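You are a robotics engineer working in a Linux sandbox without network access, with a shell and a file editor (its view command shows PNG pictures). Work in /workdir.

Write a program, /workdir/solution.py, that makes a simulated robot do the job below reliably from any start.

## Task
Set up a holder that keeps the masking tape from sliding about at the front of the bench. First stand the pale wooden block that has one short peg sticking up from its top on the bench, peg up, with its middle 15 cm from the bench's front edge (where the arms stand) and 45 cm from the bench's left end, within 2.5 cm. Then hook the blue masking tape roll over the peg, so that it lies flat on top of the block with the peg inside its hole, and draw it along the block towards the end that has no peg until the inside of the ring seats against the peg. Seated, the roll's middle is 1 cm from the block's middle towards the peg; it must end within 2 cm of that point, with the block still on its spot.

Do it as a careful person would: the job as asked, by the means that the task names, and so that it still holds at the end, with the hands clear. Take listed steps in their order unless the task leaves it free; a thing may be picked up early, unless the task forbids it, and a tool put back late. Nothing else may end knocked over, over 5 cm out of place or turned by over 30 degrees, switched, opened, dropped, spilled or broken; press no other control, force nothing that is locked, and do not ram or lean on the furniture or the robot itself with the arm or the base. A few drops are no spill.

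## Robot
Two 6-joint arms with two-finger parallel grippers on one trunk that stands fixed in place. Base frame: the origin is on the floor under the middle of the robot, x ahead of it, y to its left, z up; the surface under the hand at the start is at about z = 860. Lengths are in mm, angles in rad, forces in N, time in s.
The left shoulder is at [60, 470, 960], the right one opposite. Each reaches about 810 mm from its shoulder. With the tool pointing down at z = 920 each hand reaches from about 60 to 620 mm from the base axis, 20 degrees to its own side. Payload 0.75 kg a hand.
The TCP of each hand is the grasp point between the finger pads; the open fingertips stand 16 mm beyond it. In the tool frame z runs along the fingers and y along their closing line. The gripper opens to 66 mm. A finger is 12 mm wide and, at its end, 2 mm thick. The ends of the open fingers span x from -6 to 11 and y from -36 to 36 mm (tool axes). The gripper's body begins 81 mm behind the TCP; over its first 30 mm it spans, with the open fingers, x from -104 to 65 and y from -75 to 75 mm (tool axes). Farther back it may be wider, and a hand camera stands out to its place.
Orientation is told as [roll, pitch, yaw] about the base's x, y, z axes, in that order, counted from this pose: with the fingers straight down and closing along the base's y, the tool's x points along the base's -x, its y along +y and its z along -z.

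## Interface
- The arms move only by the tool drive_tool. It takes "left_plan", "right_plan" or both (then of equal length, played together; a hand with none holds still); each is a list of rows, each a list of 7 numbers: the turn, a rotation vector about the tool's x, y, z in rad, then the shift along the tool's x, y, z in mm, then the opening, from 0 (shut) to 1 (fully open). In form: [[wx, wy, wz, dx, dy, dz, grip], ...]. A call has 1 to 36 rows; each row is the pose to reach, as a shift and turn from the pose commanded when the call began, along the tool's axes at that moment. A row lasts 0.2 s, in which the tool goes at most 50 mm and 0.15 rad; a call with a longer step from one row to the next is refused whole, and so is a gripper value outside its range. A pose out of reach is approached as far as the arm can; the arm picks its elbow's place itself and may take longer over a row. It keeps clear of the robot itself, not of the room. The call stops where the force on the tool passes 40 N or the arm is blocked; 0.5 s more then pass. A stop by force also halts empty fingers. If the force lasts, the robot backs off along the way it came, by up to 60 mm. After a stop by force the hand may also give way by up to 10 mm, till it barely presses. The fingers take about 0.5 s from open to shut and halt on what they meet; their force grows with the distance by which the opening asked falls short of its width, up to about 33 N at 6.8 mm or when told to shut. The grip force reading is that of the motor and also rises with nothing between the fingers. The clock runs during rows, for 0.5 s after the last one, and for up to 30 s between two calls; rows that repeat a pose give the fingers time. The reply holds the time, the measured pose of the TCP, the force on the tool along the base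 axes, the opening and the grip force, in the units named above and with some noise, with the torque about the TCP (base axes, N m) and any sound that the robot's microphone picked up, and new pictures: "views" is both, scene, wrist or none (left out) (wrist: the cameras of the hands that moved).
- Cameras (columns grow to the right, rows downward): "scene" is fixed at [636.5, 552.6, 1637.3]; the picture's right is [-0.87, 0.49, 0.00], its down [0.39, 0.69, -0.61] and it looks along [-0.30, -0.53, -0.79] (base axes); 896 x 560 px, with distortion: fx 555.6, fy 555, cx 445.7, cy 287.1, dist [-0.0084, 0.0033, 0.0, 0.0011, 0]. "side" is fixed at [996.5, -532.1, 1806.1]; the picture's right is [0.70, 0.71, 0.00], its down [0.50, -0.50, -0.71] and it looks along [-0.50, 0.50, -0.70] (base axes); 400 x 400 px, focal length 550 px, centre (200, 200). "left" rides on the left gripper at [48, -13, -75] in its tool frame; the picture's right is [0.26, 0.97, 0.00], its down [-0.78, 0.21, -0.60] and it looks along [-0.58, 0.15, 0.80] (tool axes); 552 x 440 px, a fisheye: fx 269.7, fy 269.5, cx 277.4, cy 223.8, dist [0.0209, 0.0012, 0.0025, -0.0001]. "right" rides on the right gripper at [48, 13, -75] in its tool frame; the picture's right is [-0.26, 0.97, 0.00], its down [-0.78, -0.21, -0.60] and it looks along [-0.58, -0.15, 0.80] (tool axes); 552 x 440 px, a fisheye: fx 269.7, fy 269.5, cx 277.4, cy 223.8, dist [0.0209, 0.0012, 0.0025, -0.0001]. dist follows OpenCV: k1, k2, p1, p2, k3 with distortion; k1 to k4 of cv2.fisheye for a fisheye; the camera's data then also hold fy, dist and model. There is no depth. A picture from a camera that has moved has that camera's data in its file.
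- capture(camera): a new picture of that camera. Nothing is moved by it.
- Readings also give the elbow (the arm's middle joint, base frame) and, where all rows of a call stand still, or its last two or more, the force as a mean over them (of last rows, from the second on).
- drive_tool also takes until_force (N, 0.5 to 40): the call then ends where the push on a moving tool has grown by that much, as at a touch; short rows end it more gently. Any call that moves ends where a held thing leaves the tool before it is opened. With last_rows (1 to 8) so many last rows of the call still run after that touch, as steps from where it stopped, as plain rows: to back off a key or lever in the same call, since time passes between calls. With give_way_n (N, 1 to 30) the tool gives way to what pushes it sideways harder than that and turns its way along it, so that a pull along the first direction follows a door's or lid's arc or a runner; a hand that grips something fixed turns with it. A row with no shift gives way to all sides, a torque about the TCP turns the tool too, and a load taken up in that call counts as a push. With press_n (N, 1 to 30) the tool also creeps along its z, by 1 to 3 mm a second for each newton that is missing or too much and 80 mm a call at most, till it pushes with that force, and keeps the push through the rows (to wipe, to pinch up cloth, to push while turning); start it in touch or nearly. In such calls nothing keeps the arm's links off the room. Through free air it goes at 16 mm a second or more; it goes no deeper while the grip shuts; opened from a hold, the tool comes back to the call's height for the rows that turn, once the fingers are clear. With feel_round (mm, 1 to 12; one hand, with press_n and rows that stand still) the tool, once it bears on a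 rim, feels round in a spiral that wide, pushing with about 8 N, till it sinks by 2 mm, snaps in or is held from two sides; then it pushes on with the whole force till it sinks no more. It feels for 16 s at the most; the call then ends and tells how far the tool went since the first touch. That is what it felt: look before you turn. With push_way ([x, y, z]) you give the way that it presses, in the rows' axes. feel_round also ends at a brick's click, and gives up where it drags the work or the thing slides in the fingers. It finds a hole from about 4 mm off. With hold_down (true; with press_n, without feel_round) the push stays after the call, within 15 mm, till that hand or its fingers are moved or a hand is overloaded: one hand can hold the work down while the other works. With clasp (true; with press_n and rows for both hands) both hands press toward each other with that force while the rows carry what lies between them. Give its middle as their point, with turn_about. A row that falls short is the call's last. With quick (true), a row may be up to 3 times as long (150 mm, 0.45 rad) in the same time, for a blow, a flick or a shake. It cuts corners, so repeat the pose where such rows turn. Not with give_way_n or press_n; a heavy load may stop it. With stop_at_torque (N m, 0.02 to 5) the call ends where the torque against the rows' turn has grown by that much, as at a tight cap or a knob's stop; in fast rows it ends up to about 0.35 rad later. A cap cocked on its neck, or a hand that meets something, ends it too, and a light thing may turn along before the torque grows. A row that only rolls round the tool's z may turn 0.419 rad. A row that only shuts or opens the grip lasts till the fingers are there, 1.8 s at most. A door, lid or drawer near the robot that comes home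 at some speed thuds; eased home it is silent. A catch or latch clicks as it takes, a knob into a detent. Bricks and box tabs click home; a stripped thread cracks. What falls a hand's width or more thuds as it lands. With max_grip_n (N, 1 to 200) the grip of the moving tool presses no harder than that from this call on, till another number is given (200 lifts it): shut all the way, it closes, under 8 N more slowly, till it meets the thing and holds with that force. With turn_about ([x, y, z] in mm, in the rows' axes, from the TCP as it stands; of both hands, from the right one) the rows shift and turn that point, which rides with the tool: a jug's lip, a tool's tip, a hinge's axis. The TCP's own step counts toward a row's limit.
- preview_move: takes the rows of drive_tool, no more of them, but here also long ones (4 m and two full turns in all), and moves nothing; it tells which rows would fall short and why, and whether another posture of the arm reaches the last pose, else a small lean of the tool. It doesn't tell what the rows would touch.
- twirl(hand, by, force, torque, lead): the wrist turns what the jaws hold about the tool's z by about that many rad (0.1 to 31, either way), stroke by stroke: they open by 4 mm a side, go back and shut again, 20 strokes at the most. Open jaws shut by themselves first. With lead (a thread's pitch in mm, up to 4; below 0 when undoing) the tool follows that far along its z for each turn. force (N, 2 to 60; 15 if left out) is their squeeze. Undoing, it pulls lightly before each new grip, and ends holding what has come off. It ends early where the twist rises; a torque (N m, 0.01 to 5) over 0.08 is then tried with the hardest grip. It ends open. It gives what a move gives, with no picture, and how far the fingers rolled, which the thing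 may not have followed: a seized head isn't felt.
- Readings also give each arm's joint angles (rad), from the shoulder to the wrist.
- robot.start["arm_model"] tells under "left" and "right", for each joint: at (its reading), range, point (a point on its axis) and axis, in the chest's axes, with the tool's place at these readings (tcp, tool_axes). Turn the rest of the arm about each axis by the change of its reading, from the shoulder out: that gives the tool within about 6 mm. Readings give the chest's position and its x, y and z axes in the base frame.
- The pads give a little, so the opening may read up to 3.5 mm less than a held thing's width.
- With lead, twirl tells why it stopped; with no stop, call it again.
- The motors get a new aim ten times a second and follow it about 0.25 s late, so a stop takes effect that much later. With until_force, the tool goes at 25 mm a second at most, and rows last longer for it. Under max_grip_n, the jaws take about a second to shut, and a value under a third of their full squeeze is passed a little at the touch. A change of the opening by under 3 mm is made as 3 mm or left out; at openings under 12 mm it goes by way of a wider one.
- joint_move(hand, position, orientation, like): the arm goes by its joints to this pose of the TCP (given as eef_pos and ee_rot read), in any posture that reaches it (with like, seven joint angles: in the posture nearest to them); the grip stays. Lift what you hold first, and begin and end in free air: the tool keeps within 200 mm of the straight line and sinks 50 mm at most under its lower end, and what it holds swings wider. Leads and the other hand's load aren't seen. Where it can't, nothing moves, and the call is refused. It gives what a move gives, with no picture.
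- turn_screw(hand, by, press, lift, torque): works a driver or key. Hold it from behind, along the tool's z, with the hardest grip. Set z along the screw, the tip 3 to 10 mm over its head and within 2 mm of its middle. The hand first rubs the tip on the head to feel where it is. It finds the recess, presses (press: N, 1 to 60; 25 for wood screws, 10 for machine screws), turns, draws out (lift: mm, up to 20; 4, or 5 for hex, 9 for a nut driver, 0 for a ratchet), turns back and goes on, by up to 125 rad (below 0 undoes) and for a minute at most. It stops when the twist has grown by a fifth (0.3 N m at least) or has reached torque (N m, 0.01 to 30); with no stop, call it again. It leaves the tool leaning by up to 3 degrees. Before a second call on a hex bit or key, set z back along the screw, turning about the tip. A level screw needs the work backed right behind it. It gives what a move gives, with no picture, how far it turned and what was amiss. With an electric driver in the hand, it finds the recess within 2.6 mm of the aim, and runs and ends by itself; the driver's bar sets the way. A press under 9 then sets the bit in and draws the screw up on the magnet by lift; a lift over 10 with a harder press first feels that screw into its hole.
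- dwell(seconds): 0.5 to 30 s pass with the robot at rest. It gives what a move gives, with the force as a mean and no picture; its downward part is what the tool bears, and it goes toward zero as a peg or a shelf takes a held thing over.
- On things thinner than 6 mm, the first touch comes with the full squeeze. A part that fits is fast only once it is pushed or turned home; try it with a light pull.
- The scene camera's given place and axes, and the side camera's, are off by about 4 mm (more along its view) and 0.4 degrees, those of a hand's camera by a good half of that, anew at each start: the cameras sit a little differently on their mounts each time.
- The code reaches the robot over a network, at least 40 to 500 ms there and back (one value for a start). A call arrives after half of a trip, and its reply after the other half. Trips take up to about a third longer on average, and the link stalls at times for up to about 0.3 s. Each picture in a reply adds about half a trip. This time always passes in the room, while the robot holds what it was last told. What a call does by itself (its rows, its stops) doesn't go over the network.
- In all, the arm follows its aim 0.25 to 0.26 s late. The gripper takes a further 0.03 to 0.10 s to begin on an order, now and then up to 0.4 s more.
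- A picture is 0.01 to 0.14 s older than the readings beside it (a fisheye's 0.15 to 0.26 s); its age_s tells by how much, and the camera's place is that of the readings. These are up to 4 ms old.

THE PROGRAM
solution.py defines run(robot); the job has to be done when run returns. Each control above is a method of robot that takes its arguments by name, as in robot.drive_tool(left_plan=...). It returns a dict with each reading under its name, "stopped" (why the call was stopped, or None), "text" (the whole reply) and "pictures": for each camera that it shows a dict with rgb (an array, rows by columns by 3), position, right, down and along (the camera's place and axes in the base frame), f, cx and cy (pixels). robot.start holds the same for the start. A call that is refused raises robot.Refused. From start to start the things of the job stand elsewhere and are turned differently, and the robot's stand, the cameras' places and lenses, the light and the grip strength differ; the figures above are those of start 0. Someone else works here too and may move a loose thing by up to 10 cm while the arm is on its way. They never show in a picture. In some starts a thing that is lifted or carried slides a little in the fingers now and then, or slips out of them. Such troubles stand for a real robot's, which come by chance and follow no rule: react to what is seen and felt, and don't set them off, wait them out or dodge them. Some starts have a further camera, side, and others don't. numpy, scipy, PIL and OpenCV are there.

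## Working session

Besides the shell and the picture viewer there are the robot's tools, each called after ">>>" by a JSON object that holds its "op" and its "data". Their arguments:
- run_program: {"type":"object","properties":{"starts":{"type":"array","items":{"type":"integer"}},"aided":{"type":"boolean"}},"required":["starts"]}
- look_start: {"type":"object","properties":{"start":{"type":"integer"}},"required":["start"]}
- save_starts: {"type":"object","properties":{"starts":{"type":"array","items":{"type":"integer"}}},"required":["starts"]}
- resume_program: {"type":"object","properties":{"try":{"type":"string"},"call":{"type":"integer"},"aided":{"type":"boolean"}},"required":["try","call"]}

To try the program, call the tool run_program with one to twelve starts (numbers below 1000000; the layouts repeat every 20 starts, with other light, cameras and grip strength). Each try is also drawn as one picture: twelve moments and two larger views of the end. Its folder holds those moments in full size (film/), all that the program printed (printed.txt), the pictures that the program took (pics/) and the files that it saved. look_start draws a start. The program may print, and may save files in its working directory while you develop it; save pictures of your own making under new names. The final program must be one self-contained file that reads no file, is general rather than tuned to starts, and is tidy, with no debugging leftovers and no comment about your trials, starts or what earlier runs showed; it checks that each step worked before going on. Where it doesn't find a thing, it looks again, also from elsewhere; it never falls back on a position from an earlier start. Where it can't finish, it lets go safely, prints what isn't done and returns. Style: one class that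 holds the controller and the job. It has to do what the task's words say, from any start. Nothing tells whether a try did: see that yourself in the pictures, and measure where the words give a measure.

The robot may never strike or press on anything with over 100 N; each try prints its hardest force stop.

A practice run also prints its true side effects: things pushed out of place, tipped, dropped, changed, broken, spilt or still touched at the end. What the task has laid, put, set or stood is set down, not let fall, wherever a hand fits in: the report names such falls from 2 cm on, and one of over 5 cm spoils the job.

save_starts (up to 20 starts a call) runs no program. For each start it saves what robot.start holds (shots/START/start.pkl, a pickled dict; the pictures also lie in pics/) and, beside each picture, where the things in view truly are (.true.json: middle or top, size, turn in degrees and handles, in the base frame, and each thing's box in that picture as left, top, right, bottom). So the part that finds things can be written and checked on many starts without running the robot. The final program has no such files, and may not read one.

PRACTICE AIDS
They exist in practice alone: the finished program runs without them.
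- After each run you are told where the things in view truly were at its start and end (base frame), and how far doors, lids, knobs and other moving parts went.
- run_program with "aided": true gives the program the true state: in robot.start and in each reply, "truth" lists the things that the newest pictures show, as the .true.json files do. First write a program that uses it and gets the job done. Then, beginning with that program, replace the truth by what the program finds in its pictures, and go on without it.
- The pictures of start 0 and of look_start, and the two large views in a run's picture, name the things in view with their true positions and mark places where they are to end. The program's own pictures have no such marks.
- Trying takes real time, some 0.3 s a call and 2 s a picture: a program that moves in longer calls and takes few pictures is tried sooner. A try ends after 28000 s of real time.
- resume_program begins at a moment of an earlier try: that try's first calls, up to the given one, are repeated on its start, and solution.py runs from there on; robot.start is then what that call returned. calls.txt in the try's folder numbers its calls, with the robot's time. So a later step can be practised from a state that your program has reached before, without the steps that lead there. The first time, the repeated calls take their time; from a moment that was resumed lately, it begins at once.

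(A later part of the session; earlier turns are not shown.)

```bash
cd /workdir; head -110 runs/007_start8/printed.txt; echo ------; head -130 runs/007_start47/printed.txt
```

```text
  # 3 scene rail [401, -224, 880] y-90.0 t0 tape [473, 152, 872] y85.0 t0
      roll vis 0.96 match 1.00 [479.3 157.8 859. ] [ 0.  -0.6  0.8]
> find_spot #3 right [479.63 157.93 860.     0.     0.     0.  ]
  # 4 scene rail [401, -224, 880] y-90.0 t0 tape [473, 152, 872] y85.0 t0
      roll vis 0.96 match 1.00 [479.9 158.1 860. ] [ 0. -0.  0.]
      edge vis 1.00 match 1.00 [327.4  51.  860. ] [180.1   0.    0. ]
  # 5 side rail [401, -224, 880] y-90.0 t0 tape [473, 152, 872] y85.0 t0
      roll vis 1.00 match 1.00 [478.7 155.6 860. ] [-1.2  0.   0. ]
      edge vis 1.00 match 1.00 [455.5 453.9 860. ] [90.1 -0.   0. ]
< find_spot #5 [477.51   3.97 860.    -1.57   0.     0.  ] tcp [ 274.9 -396.2 1079.4] gap 66.0
  # 6 scene rail [401, -224, 880] y-90.0 t0 tape [473, 152, 872] y85.0 t0
      block vis 1.00 match 1.00 [ 408.3 -217.7  860. ] [-90.1  -0.    0. ]
> move_block #6 right [479.63 157.93 860.     0.     0.     0.  ]
> take #6 right block [ 408.28 -217.71  860.     -1.57    0.      0.  ] 0.0 0.44
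  # 9 right rail [401, -224, 880] y-90.0 t0 tape [473, 152, 872] y85.0 t0
      block vis 1.00 match 1.00 [ 404.7 -233.   853.8] [-84.1  -3.2  -0.7]
  # 14 right rail [401, -224, 880] y-90.0 t0 tape [473, 152, 872] y85.0 t0
      block vis 1.00 match 0.98 [ 398.4 -224.5  854.7] [-83.2  -0.3   0.3]
  # 21 right rail [402, -224, 880] y-90.0 t0 tape [473, 152, 872] y85.0 t0
      block vis 0.83 match 0.46 [ 393.5 -226.5  850.2] [-85.2   5.    5.1]
< take #21 [-9.46 -6.3  -5.27  0.12  0.    0.  ] tcp [ 399.3 -224.1  883.4] gap 49.5
> carry #21 right [464.59 -13.42 889.73  -1.45   0.     0.  ]
  # 24 right rail [402, -223, 916] y-90.0 t1 tape [473, 152, 872] y85.0 t0
      block vis 0.90 match 0.26 [ 385.3 -231.6  883.4] [-77.9  -1.    9.2]
  # 27 right rail [465, -12, 918] y-89.0 t2 tape [473, 152, 872] y85.0 t0
      block vis 0.84 match 0.13 [444.7 -12.8 890.7] [-53.3  -1.4   1.9]
> set_down #27 right [464.59 -13.42 854.73  -1.45   0.     0.  ]
< set_down #38 None tcp [468.3 -11.8 881.1] gap 49.5
  # 39 right rail [468, -11, 880] y-89.0 t0 tape [473, 152, 872] y85.0 t0
      block vis 0.77 match 0.27 [450.1 -19.5 852.8] [-104.    -2.1    2.4]
  # 46 scene rail [468, -11, 880] y-89.0 t0 tape [473, 152, 872] y85.0 t0
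      roll vis 0.96 match 1.00 [479.4 157.8 859.3] [ 0.  -0.5  0.7]
  # 47 scene rail [468, -11, 880] y-89.0 t0 tape [473, 152, 872] y85.0 t0
      block vis 1.00 match 0.99 [475.3  -4.8 860. ] [-89.2  -0.    0. ]
> move_block #47 right [479.67 157.89 860.     0.     0.     0.  ]
> take #47 right block [475.28  -4.8  860.    -1.56   0.     0.  ] 0.0 0.52
  # 49 right rail [468, -11, 880] y-89.0 t0 tape [473, 152, 872] y85.0 t0
      block vis 1.00 match 1.00 [466.  -19.4 834.5] [-85.4  -2.1   0.4]
  # 53 right rail [468, -11, 880] y-89.0 t0 tape [473, 152, 872] y85.0 t0
      block vis 1.00 match 0.82 [469.7  -7.3 853.8] [-83.5   1.9  -1.5]
  # 60 right rail [469, -11, 880] y-89.0 t0 tape [473, 152, 872] y85.0 t0
      block vis 0.79 match 0.62 [466.2 -10.  852.1] [-83.2   0.2   0.1]
< take #60 [-7.31 -4.67 -6.4   0.1   0.    0.  ] tcp [467.6  -9.5 880.9] gap 49.5
> carry #60 right [470.2   -0.7  888.6   -1.47   0.     0.  ]
  # 64 right rail [469, -9, 918] y-89.0 t1 tape [473, 152, 872] y85.0 t0
      block vis 0.74 match 0.39 [474.   -9.  897.5] [-81.4  -3.6  -8.5]
  # 68 right rail [469, -2, 912] y-90.0 t1 tape [473, 152, 872] y85.0 t0
      block vis 0.78 match 0.33 [462.4  22.4 883.8] [-176.4   -1.8   -1.4]
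> set_down #68 right [470.2   -0.7  853.6   -1.47   0.     0.  ]
< set_down #78 None tcp [472.9   1.6 880.3] gap 49.5
  # 79 right rail [474, 0, 880] y-90.0 t0 tape [473, 152, 872] y85.0 t0
      block vis 0.78 match 0.53 [472.2   1.3 853.3] [-83.5  -1.3  -0.6]
  # 85 scene rail [474, 0, 880] y-90.0 t0 tape [473, 152, 872] y85.0 t0
      roll vis 0.96 match 1.00 [479.4 157.8 859.2] [ 0.  -0.6  0.7]
  # 86 scene rail [474, 0, 880] y-90.0 t0 tape [473, 152, 872] y85.0 t0
      block vis 1.00 match 1.00 [480.7   6.  860. ] [-90.  -0.   0.]
> hook_roll #86 right [479.65 157.9  860.     0.     0.     0.  ]
> take #86 left roll [479.65 157.9  860.    -2.62   0.     0.  ] 0.0 0.52
  # 89 left rail [474, 0, 880] y-90.0 t0 tape [473, 152, 872] y85.0 t0
      roll vis 0.77 match 1.00 [486.5 159.4 859.8] [-150.     0.4   -1.3]
  # 91 left rail [474, 0, 880] y-90.0 t0 tape [473, 152, 872] y85.0 t0
      roll vis 0.75 match 1.00 [484.4 157.  860.4] [-150.2   -0.1   -0.3]
  # 98 left rail [474, 0, 880] y-90.0 t0 tape [478, 156, 873] y93.0 t1
      roll vis 0.48 match 1.00 [489.3 159.  862.1] [-150.3    0.3   -0.4]
< take #98 [ 4.33 -0.71  0.2  -0.    0.    0.  ] tcp [461.8 198.3 881.7] gap 17.6
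> carry #98 left [484.88 -24.73 932.2   -3.15   0.     0.  ]
  # 101 left rail [474, 0, 880] y-90.0 t0 tape [478, 156, 945] y93.0 t2
      roll vis 0.48 match 1.00 [488.6 159.9 933. ] [-150.2    0.    -0.7]
  # 104 left rail [474, 0, 880] y-90.0 t0 tape [475, -27, 945] y63.0 t2
      roll vis 0.45 match 0.98 [484.9 -24.4 930.7] [179.8   0.   -0.3]
      block vis 0.40 match 0.53 [497.4  27.8 856.3] [-177.2   -0.5   -1. ]
Looking again, as the left hand did not get to [513.  34. 945.].
> recover #112 left
> carry #112 left [483.98 157.19 932.2   -2.62   0.     0.  ]
  # 115 left rail [473, 1, 880] y-90.0 t0 tape [453, -16, 951] y19.0 t4
      roll vis 0.47 match 1.00 [457.9 -15.8 933.9] [135.5   1.7  -0.9]
> set_down #118 left [483.98 157.19 860.2   -2.62   0.     0.  ]
< set_down #129 None tcp [459.4 194.8 882.1] gap 17.4
  # 135 scene rail [473, 1, 880] y-90.0 t0 tape [475, 153, 872] y93.0 t0
      roll vis 0.93 match 1.00 [482.1 158.4 859.8] [-0.  -0.6  0.5]
  # 136 scene rail [473, 1, 880] y-90.0 t0 tape [475, 153, 872] y93.0 t0
      block vis 1.00 match 0.99 [480.    6.6 860. ] [-90.3  -0.    0. ]
> hook_roll #136 right [482.15 158.39 860.    -0.     0.     0.  ]
> take #136 left roll [482.15 158.39 860.    -2.62   0.     0.  ] 0.0 0.52
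  # 141 left rail [473, 1, 880] y-90.0 t0 tape [475, 153, 872] y93.0 t0
      roll vis 0.72 match 1.00 [484.5 159.3 862.1] [-150.    -0.8   -0.3]
  # 148 left rail [473, 1, 880] y-90.0 t0 tape [475, 153, 872] y93.0 t0
      roll vis 0.74 match 0.97 [486.1 158.2 860.5] [-150.1    0.5    0.4]
  # 150 left rail [473, 1, 880] y-90.0 t0 tape [475, 153, 872] y93.0 t0
      roll vis 0.73 match 1.00 [486.1 157.7 860.1] [-150.1    0.4    0.1]
  # 157 left rail [473, 1, 880] y-90.0 t0 tape [478, 155, 874] y96.0 t1
      roll vis 0.46 match 1.00 [488.8 158.6 862.1] [-150.2    0.2   -0.7]
< take #157 [ 4.1  -1.28  0.43 -0.    0.    0.  ] tcp [462.4 197.9 881.2] gap 16.9
> carry #157 left [483.87 -24.65 932.43  -3.15   0.     0.  ]
  # 160 left rail [473, 1, 880] y-90.0 t0 tape [476, 150, 945] y96.0 t2
      roll vis 0.48 match 1.00 [487.3 153.8 932.8] [-150.6   -0.1   -0.9]
  # 166 left rail [473, 1, 880] y-90.0 t0 tape [475, -25, 945] y66.0 t1
      roll vis 0.45 match 1.00 [484.8 -22.7 931.1] [179.6  -0.3  -0.4]
      block vis 0.38 match 0.64 [498.7  27.6 857.7] [-175.8    1.1   -1.3]
Looking again, as the left hand did not get to [513.  31. 946.].
> recover #174 left
> carry #174 left [486.25 157.11 932.43  -2.62   0.     0.  ]
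  # 175 left rail [473, 1, 880] y-90.0 t0 tape [453, -16, 945] y22.0 t5
      roll vis 0.46 match 1.00 [457.8 -15.8 927.1] [134.8   0.6  -2.5]
> set_down #183 left [486.25 157.11 860.43  -2.62   0.     0.  ]
< set_down #194 None tcp [461.9 198.4 881.7] gap 16.6
  # 213 scene rail [473, 1, 880] y-90.0 t0 tape [477, 156, 872] y97.0 t0
      roll vis 0.91 match 1.00 [483.5 161.9 859. ] [-0.  -0.7  0.8]
  # 214 scene rail [473, 1, 880] y-90.0 t0 tape [477, 156, 872] y97.0 t0
      block vis 1.00 match 0.99 [480.    6.7 860. ] [-90.4  -0.    0. ]
------
  # 3 scene rail [362, -86, 880] y-90.0 t0 tape [412, 290, 872] y70.0 t0
      roll vis 1.00 match 1.00 [414.6 291.  860.2] [0.  0.2 0.9]
> find_spot #3 right [414.47 290.97 860.     0.     0.     0.  ]
  # 4 scene rail [362, -86, 880] y-90.0 t0 tape [412, 290, 872] y70.0 t0
      roll vis 1.00 match 1.00 [414.7 290.9 860. ] [-1.2  0.   0. ]
      edge vis 1.00 match 0.75 [323.1  51.2 860. ] [180.1  -0.   -0. ]
      edge vis 1.00 match 1.00 [360.1 499.4 860. ] [90.1  0.  -0. ]
  # 5 side rail [362, -86, 880] y-90.0 t0 tape [412, 290, 872] y70.0 t0
      roll vis 1.00 match 1.00 [404.1 293.9 860. ] [ 3.4 -0.   0. ]
      edge vis 1.00 match 1.00 [462.1 499.6 860. ] [90.1  0.  -0. ]
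< find_spot #5 [473.13  49.56 860.    -1.57   0.     0.  ] tcp [ 270.5 -396.  1079.8] gap 66.0
  # 6 scene rail [362, -86, 880] y-90.0 t0 tape [412, 290, 872] y70.0 t0
      block vis 1.00 match 0.95 [368.3 -86.1 860. ] [-89.5  -0.    0. ]
> move_block #6 right [414.47 290.97 860.     0.     0.     0.  ]
> take #6 left block [368.28 -86.06 860.    -1.56   0.     0.  ] 3.14 0.52
  # 8 left rail [362, -86, 880] y-90.0 t0 tape [412, 290, 872] y70.0 t0
      block vis 1.00 match 1.00 [364.5 -80.9 860.5] [-90.1   0.4   0.2]
  # 11 left rail [386, -169, 880] y-91.0 t0 tape [412, 290, 872] y70.0 t0
      block vis 0.84 match 0.15 [ 376.9 -131.6  854.7] [111.7   0.2  -1.2]
Looking again, as the left hand does not see the block.
> recover #11 left
  # 16 scene rail [386, -169, 880] y-91.0 t0 tape [412, 290, 872] y70.0 t0
      roll vis 1.00 match 1.00 [414.5 291.  860.2] [-0.   0.2  0.9]
  # 17 scene rail [386, -169, 880] y-91.0 t0 tape [412, 290, 872] y70.0 t0
      block vis 1.00 match 0.99 [ 392.9 -168.3  860. ] [-90.4   0.    0. ]
> move_block #17 right [414.47 290.97 860.    -0.     0.     0.  ]
> take #17 right block [ 392.92 -168.31  860.     -1.58    0.      0.  ] 0.0 0.61
  # 19 right rail [386, -169, 880] y-91.0 t0 tape [412, 290, 872] y70.0 t0
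      block vis 1.00 match 1.00 [ 386.7 -173.7  853.5] [-87.9  -2.6  -0. ]
  # 22 right rail [386, -169, 880] y-91.0 t0 tape [412, 290, 872] y70.0 t0
      block vis 1.00 match 0.92 [ 385.4 -166.9  854.2] [-86.9   0.1   0.1]
  # 28 right rail [389, -169, 880] y-92.0 t0 tape [412, 290, 872] y70.0 t0
      block vis 0.84 match 0.60 [ 383.3 -166.2  852.2] [-88.8   4.2   4.2]
< take #28 [-7.33  1.25 -5.77  0.06  0.    0.  ] tcp [ 385.2 -169.1  884.1] gap 49.6
> carry #28 right [457.78  29.02 889.23  -1.51   0.     0.  ]
  # 31 right rail [389, -167, 916] y-91.0 t0 tape [412, 290, 872] y70.0 t0
      block vis 0.83 match 0.47 [ 382.2 -165.2  886.2] [-89.2   6.8   6.3]
  # 34 right rail [459, 30, 918] y-90.0 t1 tape [412, 290, 872] y70.0 t0
      block vis 0.82 match 0.48 [456.   31.  886.7] [-88.9   6.3   5.1]
> set_down #34 right [457.78  29.02 854.23  -1.51   0.     0.  ]
< set_down #45 None tcp [459.3  28.  881.2] gap 49.6
  # 46 right rail [461, 30, 880] y-90.0 t1 tape [412, 290, 872] y70.0 t0
      block vis 0.80 match 0.59 [458.9  31.  850.8] [-88.1   2.2   2.4]
  # 52 scene rail [461, 29, 880] y-90.0 t0 tape [412, 290, 872] y70.0 t0
      roll vis 1.00 match 1.00 [414.6 291.  860.4] [-0.   0.2  0.9]
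  # 53 scene rail [461, 29, 880] y-90.0 t0 tape [412, 290, 872] y70.0 t0
      block vis 1.00 match 0.98 [466.2  30.3 860. ] [-89.7  -0.    0. ]
> move_block #53 right [414.49 290.96 860.    -0.     0.     0.  ]
> take #53 left block [466.17  30.33 860.    -1.57   0.     0.  ] 3.14 0.35
  # 55 left rail [461, 29, 880] y-90.0 t0 tape [412, 290, 872] y70.0 t0
      block vis 1.00 match 1.00 [460.3  35.1 858.1] [-90.5   0.    1. ]
  # 58 left rail [461, 29, 880] y-90.0 t0 tape [412, 290, 872] y70.0 t0
      block vis 1.00 match 1.00 [463.3  33.8 865.4] [-91.   -0.7  -0.4]
  # 67 left rail [461, 29, 880] y-90.0 t0 tape [412, 290, 872] y70.0 t0
      block vis 0.73 match 0.87 [461.9  35.3 861.2] [-90.8   0.6   0.6]
< take #67 [-3.47  4.47  5.36 -0.02  0.    0.  ] tcp [462.2  34.6 893.3] gap 49.6
> carry #67 left [469.66  54.03 900.36  -1.59   0.     0.  ]
  # 71 left rail [462, 29, 919] y-90.0 t0 tape [412, 290, 872] y70.0 t0
      block vis 0.73 match 0.79 [463.1  34.9 900.1] [-90.8   0.6   0.6]
  # 73 left rail [468, 48, 918] y-91.0 t1 tape [412, 290, 872] y70.0 t0
      block vis 0.73 match 0.77 [469.   53.7 899.4] [-91.2   0.1   0.1]
> set_down #73 left [469.66  54.03 865.36  -1.59   0.     0.  ]
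< set_down #87 None tcp [467.8  54.3 893.3] gap 49.6
  # 88 left rail [467, 49, 880] y-90.0 t0 tape [412, 290, 872] y70.0 t0
      block vis 0.73 match 0.83 [468.2  54.9 861.2] [-90.9   0.6   0.3]
  # 93 scene rail [467, 49, 880] y-90.0 t0 tape [412, 290, 872] y70.0 t0
      roll vis 1.00 match 1.00 [414.5 291.  860.1] [0.  0.2 1. ]
  # 94 scene rail [467, 49, 880] y-90.0 t0 tape [412, 290, 872] y70.0 t0
      block vis 1.00 match 0.97 [472.1  50.3 860. ] [-90.  -0.   0.]
> hook_roll #94 right [414.45 290.98 860.     0.     0.     0.  ]
> take #94 left roll [414.45 290.98 860.    -2.62   0.     0.  ] 0.0 0.26
  # 97 left rail [467, 49, 880] y-90.0 t0 tape [412, 290, 872] y70.0 t0
      roll vis 0.83 match 1.00 [409.7 293.8 859.3] [-150.1   -0.7    0.7]
  # 100 left rail [467, 49, 880] y-90.0 t0 tape [412, 290, 872] y70.0 t0
      roll vis 0.79 match 0.92 [410.6 295.5 858.7] [-150.     0.2    0. ]
  # 107 left rail [467, 49, 880] y-90.0 t0 tape [414, 296, 873] y75.0 t1
      roll vis 0.48 match 0.97 [413.3 300.2 860.1] [-150.1    0.    -0.5]
< take #107 [-3.75  4.18 -1.17  0.    0.    0.  ] tcp [387.7 337.5 881.4] gap 15.3
> carry #107 left [468.38  24.52 930.83  -3.14   0.     0.  ]
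  # 110 left rail [467, 49, 880] y-90.0 t0 tape [415, 297, 943] y75.0 t0
      roll vis 0.49 match 1.00 [413.9 300.9 930.3] [-150.3    0.4   -0.1]
  # 113 left rail [467, 49, 880] y-90.0 t0 tape [469, 20, 945] y46.0 t1
      roll vis 0.48 match 1.00 [469.1  24.8 931.9] [179.8  -0.   -0.3]
      block vis 0.52 match 0.63 [467.   56.4 859.5] [-90.4  -0.2   0.2]
> set_down #113 left [466.94  26.54 899.63  -3.15  -0.     0.  ]
< set_down #120 None tcp [462.7  71.1 922. ] gap 15.3
  # 121 left rail [467, 49, 880] y-90.0 t0 tape [465, 22, 914] y45.0 t1
      roll vis 0.47 match 1.00 [465.2  26.8 901.1] [179.4  -0.1   0.3]
      block vis 0.46 match 0.84 [467.   56.1 860.6] [-90.4   1.8   0.4]
> draw_roll #122 left [466.96  56.07 860.57  -1.58   0.03   0.01] [465.16  26.75 901.06   3.13  -0.     0.01]
  # 123 left rail [467, 49, 880] y-90.0 t0 tape [466, 22, 912] y45.0 t0
      roll vis 0.55 match 1.00 [465.8  28.1 899.5] [179.2   1.1  -0.1]
      block vis 0.37 match 0.73 [467.3  56.4 860. ] [-91.4   2.6  -1.4]
  # 132 left rail [467, 49, 880] y-90.0 t0 tape [467, 26, 912] y45.0 t0
      roll vis 0.52 match 1.00 [466.9  32.  899.1] [179.1   1.2  -0. ]
      block vis 0.36 match 0.67 [467.6  57.7 859.3] [-92.4   3.3  -2.8]
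  # 136 left rail [467, 49, 880] y-90.0 t0 tape [467, 33, 912] y45.0 t0
      roll vis 0.54 match 1.00 [467.4  38.8 899.9] [179.    1.   -0.1]
      block vis 0.31 match 0.64 [468.   56.8 860.9] [-93.3   2.5  -4.3]
  # 139 left rail [467, 49, 880] y-90.0 t0 tape [467, 41, 912] y44.0 t0
      roll vis 0.54 match 1.00 [466.8  47.2 899.1] [178.8   1.1   0. ]
      block vis 0.32 match 0.25 [454.1  53.5 861.1] [-49.9   1.9  -3.7]
Looking again, as the block is not under the roll.
> recover #139 left
  # 143 scene rail [467, 49, 880] y-90.0 t0 tape [467, 41, 912] y44.0 t0
      roll vis 1.00 match 1.00 [471.7  41.5 898.7] [-0.  -0.4  0.5]
> move_roll_aside #143 right [472.21  41.98 900.    -0.     0.     0.  ]
> take #143 left roll [472.21  41.98 900.    -2.62   0.     0.  ] 0.0 0.26
  # 145 left rail [467, 49, 880] y-90.0 t0 tape [467, 41, 912] y44.0 t0
      roll vis 0.82 match 1.00 [466.1  48.6 895.5] [-150.    -0.     0.4]
  # 148 left rail [467, 49, 880] y-90.0 t0 tape [467, 41, 912] y44.0 t0
      roll vis 0.77 match 0.99 [467.6  47.2 901.7] [-150.1    0.2   -0.4]
  # 158 left rail [466, 53, 880] y-90.0 t0 tape [468, 44, 912] y47.0 t0
      roll vis 0.47 match 1.00 [467.8  49.2 899.8] [-150.3    0.7   -0. ]
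< take #158 [-5.11  4.97  1.69 -0.    0.    0.  ] tcp [445.   87.1 923.1] gap 16.3
> carry #158 left [437.73 265.27 933.69  -2.62   0.     0.  ]
  # 161 left rail [466, 56, 880] y-91.0 t0 tape [471, 44, 947] y48.0 t0
      roll vis 0.48 match 1.00 [470.8  49.2 934.2] [-150.1    0.9    0.2]
  # 163 left rail [466, 56, 880] y-91.0 t0 tape [437, 260, 950] y48.0 t1
      roll vis 0.48 match 1.00 [436.  263.3 937.5] [-150.2   -0.3    0.7]
> set_down #163 left [437.73 265.27 861.69  -2.62   0.     0.  ]
< set_down #176 None tcp [417.7 302.2 882.5] gap 16.0
  # 177 left rail [466, 56, 880] y-91.0 t0 tape [442, 260, 873] y48.0 t0
      roll vis 0.47 match 1.00 [442.  264.7 859.6] [-150.2    0.7    0.1]
  # 182 scene rail [466, 56, 880] y-91.0 t0 tape [442, 260, 872] y48.0 t0
      roll vis 1.00 match 1.00 [444.9 261.4 859.7] [0.  0.2 1.2]
  # 183 scene rail [466, 56, 880] y-91.0 t0 tape [442, 260, 872] y48.0 t0
      block vis 1.00 match 0.96 [471.1  56.6 860. ] [-90.1  -0.    0. ]
> hook_roll #183 right [445.   261.42 860.     0.     0.     0.  ]
> take #183 left roll [445.   261.42 860.    -2.62   0.     0.  ] 0.0 0.26
```

```bash
cd /workdir; ls; ls dev runs; cat dev/vision.py
```

```text
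dev
pics
runs
shots
solution.py
start0
dev:
common.py
draw.py
goals.py
job.py
lag.py
old
pics.py
shim.py
t1.py
t2.py
t3.py
t4.py
t5.py
vision.py

runs:
002_start0
003_start1
004_start1
007_start25
007_start47
007_start8
"""Stands the pegged block on its spot and seats the masking tape roll against the peg.

Lengths are in mm and angles in rad. The pose of a thing is the array
[x, y, z, yaw, lean about x, lean about y] of the middle of its underside; a block's yaw points
from its middle to its peg.
"""
import cv2
import numpy as np
from scipy.spatial.transform import Rotation

# The things and the job.
BENCH_Z = 860.0
BLOCK_LENGTH, BLOCK_WIDTH, BLOCK_HEIGHT = 160.0, 50.0, 40.0
PEG_OFFSET, PEG_RADIUS, PEG_HEIGHT = 40.0, 6.0, 18.0
ROLL_RADIUS, CORE_RADIUS, HOLE_RADIUS, ROLL_HEIGHT = 56.0, 41.0, 38.0, 25.0
SEAT = PEG_OFFSET + PEG_RADIUS - HOLE_RADIUS
FROM_FRONT, FROM_LEFT = 150.0, 450.0

# The robot.
UP = np.array([0.0, 0.0, 1.0])
FINGERS_DOWN = np.diag([-1.0, 1.0, -1.0])
FULL_GAP = 66.0
SIDES = {"left": 1.0, "right": -1.0}
PARK_YAW = 0.8
TILTS = np.radians([15, 20, 25, 30, 35])

# How the things are handled: the block by its middle, the roll by its wall.
GRIP_POINTS = {"block": [0.0, 0.0, 30.0], "roll": [0.0, -(ROLL_RADIUS + HOLE_RADIUS) / 2, 23.0]}
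WIDTHS = {"block": BLOCK_WIDTH, "roll": ROLL_RADIUS - HOLE_RADIUS}
OPENINGS = {"block": FULL_GAP, "roll": 46.0}
CARRY_HEIGHT, OVER_PEG = 35.0, PEG_HEIGHT + 14.0
LANDING = SEAT + 22.0

# How far a fit may stray from its guess in height and in lean.
LEVEL, NEARLY_LEVEL, TILTED, ANYHOW = (0.01, 1e-4), (12.0, 0.07), (15.0, 0.25), (200.0, 0.25)


# Geometry

def turn(rotvec):
    return Rotation.from_rotvec(rotvec).as_matrix()


def heading(yaw):
    return np.array([np.cos(yaw), np.sin(yaw), 0.0])


def wrap(angle):
    return (angle + np.pi) % (2 * np.pi) - np.pi


def flat(vector):
    return float(np.hypot(vector[0], vector[1]))


def level_pose(foot, yaw=0.0):
    return np.array([*foot[:3], yaw, 0.0, 0.0])


def lean_of(pose):
    return turn([pose[4], pose[5], 0.0])


def axes_of(pose):
    return lean_of(pose) @ turn(UP * pose[3])


def pose_from(foot, axes):
    lean = np.cross(UP, axes[:, 2])
    lean /= np.sinc(np.arctan2(np.linalg.norm(lean), axes[2, 2]) / np.pi)
    ahead = turn(-lean) @ axes[:, 0]
    return np.array([*foot, np.arctan2(ahead[1], ahead[0]), lean[0], lean[1]])


def outward(pose, points):
    """Points given in a thing's own frame, in the base frame."""
    return pose[:3] + np.asarray(points) @ axes_of(pose).T


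def inward(pose, points):
    """Points given in the base frame, in a thing's own frame."""
    return (points - pose[:3]) @ axes_of(pose)


def tool_axes(yaw, tilt=0.0):
    """Fingers down, tipped by tilt towards the side that the hand's camera sits on."""
    return turn(UP * yaw) @ turn([0.0, tilt, 0.0]) @ FINGERS_DOWN


def clearance(block, point, half_length=BLOCK_LENGTH / 2, half_width=BLOCK_WIDTH / 2):
    """Level distance of a point from a rectangle about the block's middle."""
    return flat(np.maximum(np.abs(inward(block, point[:3])[:2]) - [half_length, half_width], 0))


def room_to_handle(block, roll):
    """The gap that the roll leaves to the block and to open fingers astride it."""
    return min(clearance(block, roll), clearance(block, roll, 20, FULL_GAP / 2 + 10)) - ROLL_RADIUS


def lies_flat(pose):
    return flat(pose[4:]) < 0.15


def on_bench(pose):
    return lies_flat(pose) and pose[2] < BENCH_Z + BLOCK_HEIGHT / 2


def raised(pose, height):
    return pose + [0, 0, height, 0, 0, 0]


def on_block(block, along):
    """The roll's pose on the block's top, with its grip point towards the end that has no peg."""
    return np.array([*outward(block, [along, 0, BLOCK_HEIGHT]), block[3] - np.pi / 2, *block[4:]])


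def grip_pose(thing, pose, twist, tilt):
    return outward(pose, GRIP_POINTS[thing]), axes_of(pose) @ tool_axes(twist, tilt)


def play_at_peg(block, roll):
    """The gap between the peg and the inside of the ring."""
    return HOLE_RADIUS - PEG_RADIUS - flat(inward(block, roll[:3]) - [PEG_OFFSET, 0, 0])


def is_hooked(block, roll, within):
    """Whether the roll's rim lies within so much of the block's top, with the peg in the hole."""
    lift = abs(inward(block, roll[:3])[2] - BLOCK_HEIGHT) + ROLL_RADIUS * flat(roll[4:] - block[4:])
    return lift < within and play_at_peg(block, roll) > -4


# Pictures

def project(view, points):
    """Pixel positions of base-frame points; those behind the lens land outside the picture."""
    axes = np.array([view["right"], view["down"], view["along"]])
    x, y, z = np.moveaxis((points - view["position"]) @ axes.T, -1, 0)
    k = view.get("dist")
    if view.get("model") == "fisheye":
        side = np.hypot(x, y) + 1e-9
        angle = np.arctan2(side, z)
        bent = angle * np.polyval([k[3], k[2], k[1], k[0], 1.0], angle ** 2)
        x, y = x * bent / side, y * bent / side
    else:
        depth = np.maximum(z, 1e-3)
        x, y = np.clip(x / depth, -2, 2), np.clip(y / depth, -2, 2)
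        if k is not None:
            r2 = x * x + y * y
            gain = np.polyval([k[4], k[1], k[0], 1.0], r2)
            x, y = (x * gain + 2 * k[2] * x * y + k[3] * (r2 + 2 * x * x),
                    y * gain + 2 * k[3] * x * y + k[2] * (r2 + 2 * y * y))
    return np.stack([view["f"] * x + view["cx"], view.get("fy", view["f"]) * y + view["cy"]], -1)


def sample(image, pixels):
    pixels = pixels.astype(np.float32)
    return cv2.remap(image, pixels[..., 0], pixels[..., 1], cv2.INTER_LINEAR)


def level_grid(centre, half, step):
    """Points of a level square about centre; rows run along x, columns along y."""
    span = np.arange(-round(half / step), round(half / step) + 1) * step
    x, y = np.meshgrid(span, span, indexing="ij")
    return centre + np.stack([x, y, np.zeros_like(x)], -1)


def turned_view(view, pivot, rotation):
    """The view with its camera turned about pivot."""
    return dict(view, position=pivot + rotation @ (view["position"] - pivot),
                **{axis: rotation @ view[axis] for axis in ("right", "down", "along")})


def study(picture):
    """The picture with colour maps added, all relative to the bench's own colour."""
    rgb = cv2.GaussianBlur(picture["rgb"].astype(np.float32), (0, 0), 0.7) + 4
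    spots = sample(rgb, project(picture, level_grid(np.array([500.0, 0.0, BENCH_Z]), 400, 8)))
    spots = spots.reshape(-1, 3)
    spots = spots[spots[:, 0] > 0] if (spots[:, 0] > 0).sum() > 50 else rgb.reshape(-1, 3)
    bright = spots[spots[:, 0] >= 0.7 * np.percentile(spots[:, 0], 90)]
    rgb /= np.median(bright, axis=0)
    red, green, blue = np.moveaxis(rgb, -1, 0)
    dark = rgb.max(-1) < 0.33
    warmth = np.clip(np.log(red / blue), -0.15, 0.6) * ~dark
    # This mix of the colours hides the grain and tells the block's wood from the bench's.
    pinkness = np.clip(np.log(red / green) - 0.6 * np.log(green / blue), -0.04, 0.04) * ~dark
    return dict(picture, dark=dark, clear=np.ones_like(red), orange=warmth, blue=blue - red,
                pale=green + 0.8 * np.minimum(warmth, 0.15) - 6.0 * pinkness,
                tape=np.clip((np.log(blue / green) - 0.28) / 0.12, 0, 1) * ~dark,
                wood=np.clip(red - 1.5 * np.maximum(blue - red, 0), 0, 1.1))


def cover(view, hulls, margin):
    """Mask of the picture that the convex hulls of these point sets cover, grown by margin."""
    mask = np.zeros(view["dark"].shape, np.uint8)
    for points in hulls:
        cv2.fillConvexPoly(mask, cv2.convexHull(project(view, points).round().astype(np.int32)), 1)
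    return cv2.dilate(mask, np.ones((2 * margin + 1,) * 2, np.uint8)) > 0


def without_roll(view, roll):
    """The view with whatever lies behind the roll's wall marked as hidden."""
    circle = np.array([heading(angle) for angle in np.linspace(0, 2 * np.pi, 48)])
    outer, inner = ([outward(roll, radius * circle + UP * height) for height in (0, ROLL_HEIGHT)]
                    for radius in (ROLL_RADIUS + 1, HOLE_RADIUS - 1))
    hole = cover(view, inner[:1], 0) & cover(view, inner[1:], 0)
    return dict(view, clear=view["clear"] * (hole | ~cover(view, [np.vstack(outer)], 1)))


def without_fingers(view, tcp, axes, gap):
    """A hand's view with its own fingers and the dark corners of the lens marked as hidden."""
    fingers = []
    for side in (-1, 1):
        tip = np.array([[x, side * (gap / 2 + y), 16] for x in (-6, 11) for y in (0, 3)])
        root = np.array([[x, side * (gap / 2 + y), -75] for x in (-30, 25) for y in (-5, 45)])
        fingers.append(tcp + np.linspace(tip, root, 8).reshape(-1, 3) @ axes.T)
    rows, columns = np.indices(view["dark"].shape)
    corners = np.hypot(columns - view["cx"], rows - view["cy"]) > 1.08 * view["f"]
    hidden = cover(view, fingers, 14) & (view["dark"] | (view["wood"] < 0.33) & (view["blue"] < 0.2))
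    return dict(view, clear=1 - cv2.dilate(np.float32(hidden | corners), np.ones((5, 5), np.uint8)))


def disc(outer, inner, step):
    radius = np.linalg.norm(level_grid(np.zeros(3), outer, step), axis=-1)
    kernel = ((radius <= outer) & (radius >= inner)).astype(np.float32)
    return kernel / kernel.sum()


def search_block(view, guess, radius):
    """The likeliest (foot, yaw) within radius of the guess for a pale top with an orange peg."""
    step = 2.5
    grid = level_grid(guess[:3] + UP * BLOCK_HEIGHT, radius + 100, step)
    pixels, peg_pixels = project(view, grid), project(view, grid + UP * PEG_HEIGHT / 2)
    clear = sample(view["clear"], pixels)
    orange = sample(view["orange"] * view["clear"], peg_pixels)
    peg = (cv2.filter2D(orange, -1, disc(5, 0, step))
           - 2 * np.maximum(cv2.filter2D(orange, -1, disc(22, 13, step)) - 0.02, 0))
    peg = cv2.dilate(np.clip(peg / 0.25, 0, 1), np.ones((3, 3), np.uint8))
    layers = np.dstack([sample(view["pale"], pixels) * clear, clear, peg]).astype(np.float32)
    size = len(grid)
    middle = (size - 1) / 2
    too_far = np.hypot(*(np.indices((size, size)) - middle)) * step > radius

    def shifted(image, along, across):
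        return np.roll(image, (-round(along / step), -round(across / step)), (0, 1))

    def contrast(turned, window, offset):
        """How much paler the strip on the near side of each point is than that on its far side."""
        strip = cv2.blur(turned[..., :2], window)
        mean = strip[..., 0] / (strip[..., 1] + 1e-3)
        before, after = -np.array(offset), np.array(offset)
        seen = np.minimum(shifted(strip[..., 1], *before), shifted(strip[..., 1], *after))
        return np.clip((shifted(mean, *before) - shifted(mean, *after)) / 0.15, -1, 1) * seen

    best = (-np.inf, None, None)
    for yaw in np.radians(np.arange(0, 180, 3)):
        warp = cv2.getRotationMatrix2D((middle, middle), -np.degrees(yaw), 1.0)
        turned = cv2.warpAffine(layers, warp, (size, size))
        sides, ends = contrast(turned, (3, 19), (0, 5)), contrast(turned, (17, 5), (7.5, 0))
        outline = sum(sign * shifted(sides, along, sign * BLOCK_WIDTH / 2)
                      for along in (-50, 0, 50) for sign in (-1, 1))
        outline += sum(1.5 * sign * shifted(ends, sign * BLOCK_LENGTH / 2, 0) for sign in (-1, 1))
        for sign in (-1, 1):
            score = outline + 5 * shifted(turned[..., 2], sign * PEG_OFFSET, 0)
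            score[too_far] = -np.inf
            row, column = np.unravel_index(np.argmax(score), score.shape)
            if score[row, column] > best[0]:
                offset = turn(UP * yaw) @ [(row - middle) * step, (column - middle) * step, 0]
                best = (score[row, column], guess[:3] + offset, yaw if sign > 0 else yaw - np.pi)
    return best[1:]


def search_roll(view, guess, radius):
    """The likeliest (foot, yaw) within radius of the guess for a blue ring that lies level."""
    step = 2.0
    grid = level_grid(guess[:3] + UP * ROLL_HEIGHT, radius + 80, step)
    tape = sample(view["tape"] * view["clear"], project(view, grid))
    score = (cv2.filter2D(tape, -1, disc(ROLL_RADIUS, CORE_RADIUS, step))
             - cv2.filter2D(tape, -1, disc(CORE_RADIUS - 3, 0, step)))
    score[np.linalg.norm((grid - guess[:3])[..., :2], axis=-1) > radius] = -1
    return grid[np.unravel_index(np.argmax(score), score.shape)] - UP * ROLL_HEIGHT, guess[3]


def straight_edge(start, end, normal, colour, count):
    """Edge samples: (points, tangents, normals, the colour map that falls along the normals)."""
    points = np.linspace(start, end, count)
    along = (points[-1] - points[0]) / np.linalg.norm(points[-1] - points[0])
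    return points, np.tile(along, (count, 1)), np.tile(normal, (count, 1)), colour


def round_edge(foot, radius, height, eye, colour, count, sign=1):
    """The silhouette of an upright cylinder as seen from eye; sign -1 for a hole's rim."""
    normals = np.array([heading(angle) for angle in np.arange(count) * 2 * np.pi / count])
    facing = normals @ (eye - foot) > radius
    points = foot + radius * normals + np.outer(~facing, UP) * height
    return points, np.cross(UP, normals), sign * normals, colour


def block_edges(eye):
    a, b, h = BLOCK_LENGTH / 2, BLOCK_WIDTH / 2, BLOCK_HEIGHT
    edges = [round_edge(np.array([PEG_OFFSET, 0, h]), PEG_RADIUS, PEG_HEIGHT, eye, "orange", 14)]
    for s in (-1, 1):
        edges.append(straight_edge([5 - a, s * b, h], [a - 5, s * b, h], [0, s, 0], "pale", 26))
        edges.append(straight_edge([s * a, 4 - b, h], [s * a, b - 4, h], [s, 0, 0], "pale", 12))
    return edges


def roll_edges(eye):
    return [round_edge(np.zeros(3), ROLL_RADIUS, ROLL_HEIGHT, eye, "blue", 72),
            round_edge(UP * ROLL_HEIGHT, CORE_RADIUS, 0, eye, "blue", 60, -1)]


def trace_edges(view, edges, pose, reach):
    """For each edge sample: where the picture shows it, its normal there, its strength, in view?"""
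    found, normals, strengths, visible = [], [], [], []
    for points, along, across, colour in edges:
        at = project(view, outward(pose, points))
        tangent = project(view, outward(pose, points + along)) - at
        scale = np.linalg.norm(tangent, axis=1, keepdims=True) + 1e-6
        tangent /= scale
        normal = tangent[:, ::-1] * [1, -1]
        beyond = project(view, outward(pose, points + across)) - at
        normal *= np.sign(np.sum(normal * beyond, 1))[:, None]
        span = np.clip(reach * scale, 2.0, 30.0)
        blur = np.clip(span / 4, 0.9, 4.0)
        offsets = np.linspace(-1, 1, 41) * span
        slope, seen = 0.0, 1.0
        for slide in (-2, -1, 0, 1, 2):
            for gap in (-1.5, -0.6, 0.6, 1.5):
                pixels = ((at + tangent * slide * np.maximum(0.6 * scale, 1))[:, None]
                          + normal[:, None] * (offsets + gap * blur)[..., None])
                slope = slope - np.sign(gap) * sample(view[colour], pixels) / 10
                seen = np.minimum(seen, sample(view["clear"], pixels))
        slope = np.minimum(slope, 1.0) * (seen > 0.5)
        peak = np.argmax(slope * (1 - 0.3 * np.linspace(-1, 1, 41) ** 2), axis=1)
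        rows = np.arange(len(at))
        near_peak = np.abs(offsets - offsets[rows, peak][:, None]) <= blur
        mass = (np.maximum(slope - 0.7 * slope[rows, peak][:, None], 0) + 1e-9) * near_peak
        found.append(at + normal * (np.sum(mass * offsets, 1) / mass.sum(1))[:, None])
        normals.append(normal)
        visible.append(seen[:, 20] > 0.5)
        strengths.append(np.clip(slope[rows, peak] / 0.1, 0, 1) * visible[-1])
    return [np.concatenate(part) for part in (found, normals, strengths, visible)]


def fit_shape(view, edges_of, guess, slack, reaches):
    """Fit a shape's pose to the picture; slack says how far each number may stray from the guess.

    Also returns the share of the outline that is in view, and the share of that which matches.
    """
    pose, prior = guess.copy(), 1 / np.square(slack)
    nudges = np.diag([0.05, 0.05, 0.05, 5e-4, 5e-4, 5e-4])
    for reach in reaches:
        edges = edges_of(inward(pose, view["position"]))
        points = np.vstack([edge[0] for edge in edges])
        found, normals, strengths, visible = trace_edges(view, edges, pose, reach)

        def misses(trial):
            return np.sum((project(view, outward(trial, points)) - found) * normals, 1)

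        for softness in reach * np.array([1, 0.6, 0.4, 0.4]):
            miss = misses(pose)
            slopes = np.stack([(misses(pose + n) - miss) / n.sum() for n in nudges], 1)
            trust = strengths / (1 + (miss / softness) ** 2) / (2 * softness) ** 2
            pose = pose - np.linalg.solve(slopes.T @ (slopes * trust[:, None]) + np.diag(prior),
                                          slopes.T @ (trust * miss) + prior * (pose - guess))
    matched = strengths * (np.abs(misses(pose)) < 1.3)
    return pose, visible.mean(), matched.sum() / max(visible.sum(), 1)


def find(view, thing, guess, radius, freedom, least_match=0.7):
    """The pose of the block or the roll within radius of the guess, or None if it isn't seen."""
    search, edges_of = (search_block, block_edges) if thing == "block" else (search_roll, roll_edges)
    foot, yaw = search(turned_view(view, guess[:3], lean_of(guess).T), guess, radius)
    guess = np.array([*(guess[:3] + lean_of(guess) @ (foot - guess[:3])), yaw, *guess[4:]])
    slack = [25, 25, freedom[0], 0.2, freedom[1], freedom[1]]
    reaches = (4, 3, 2, 2) if freedom is LEVEL else (9, 6, 4, 2.5, 2)
    pose, visible, matched = fit_shape(view, edges_of, guess, slack, reaches)
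    return pose if visible > 0.2 and matched > least_match else None


def find_bench_edge(view, middle, half_length, depth, facing, leeway):
    """A level pose on the edge within depth of middle that faces about this way, or None."""
    step = 2.0
    along, across = np.meshgrid(np.arange(-half_length, half_length, step),
                                np.arange(-depth, depth, step), indexing="ij")
    best = (0.0, [], None)
    for yaw in facing + np.arange(-leeway, leeway + 0.001, 0.01):
        grid = outward(level_pose([*middle, BENCH_Z], yaw), np.stack([across, along, 0 * along], -1))
        pixels = project(view, grid)
        seen = cv2.erode(sample(view["clear"], pixels), np.ones((1, 11), np.uint8)) > 0.9
        wood = cv2.blur(sample(view["wood"], pixels), (3, 1))
        inside, outside = np.roll(wood, 2, 1), np.roll(wood, -2, 1)
        votes = np.clip((inside - outside) / (inside + 0.3), 0, 0.6) * (inside > 0.4) * seen
        votes[:, :6] = votes[:, -6:] = 0
        score = votes.sum(0) / (seen.sum(0) + 10)
        column = np.argmax(score)
        if score[column] > best[0]:
            best = (score[column], grid[votes[:, column] > 0.25, column], yaw)
    score, points, yaw = best
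    if score < 0.3 or len(points) * step < 50:
        return None
    guess = level_pose(points.mean(0), yaw)
    edge = (inward(guess, points), *np.tile([[[0, 1, 0]], [[1, 0, 0]]], (len(points), 1)), "wood")
    slack = [10, 10, LEVEL[0], leeway / 5 + LEVEL[1], LEVEL[1], LEVEL[1]]
    return fit_shape(view, lambda eye: [edge], guess, slack, (4, 3, 2))[0]


def aligned_on_roll(view, roll, freedom):
    """The view, shifted and turned so that it shows the roll at this pose; None without the roll."""
    seen = find(view, "roll", roll, 120, freedom)
    if seen is None:
        return None
    view = turned_view(view, seen[:3], lean_of(roll) @ lean_of(seen).T)
    return dict(view, position=view["position"] + roll[:3] - seen[:3])
```

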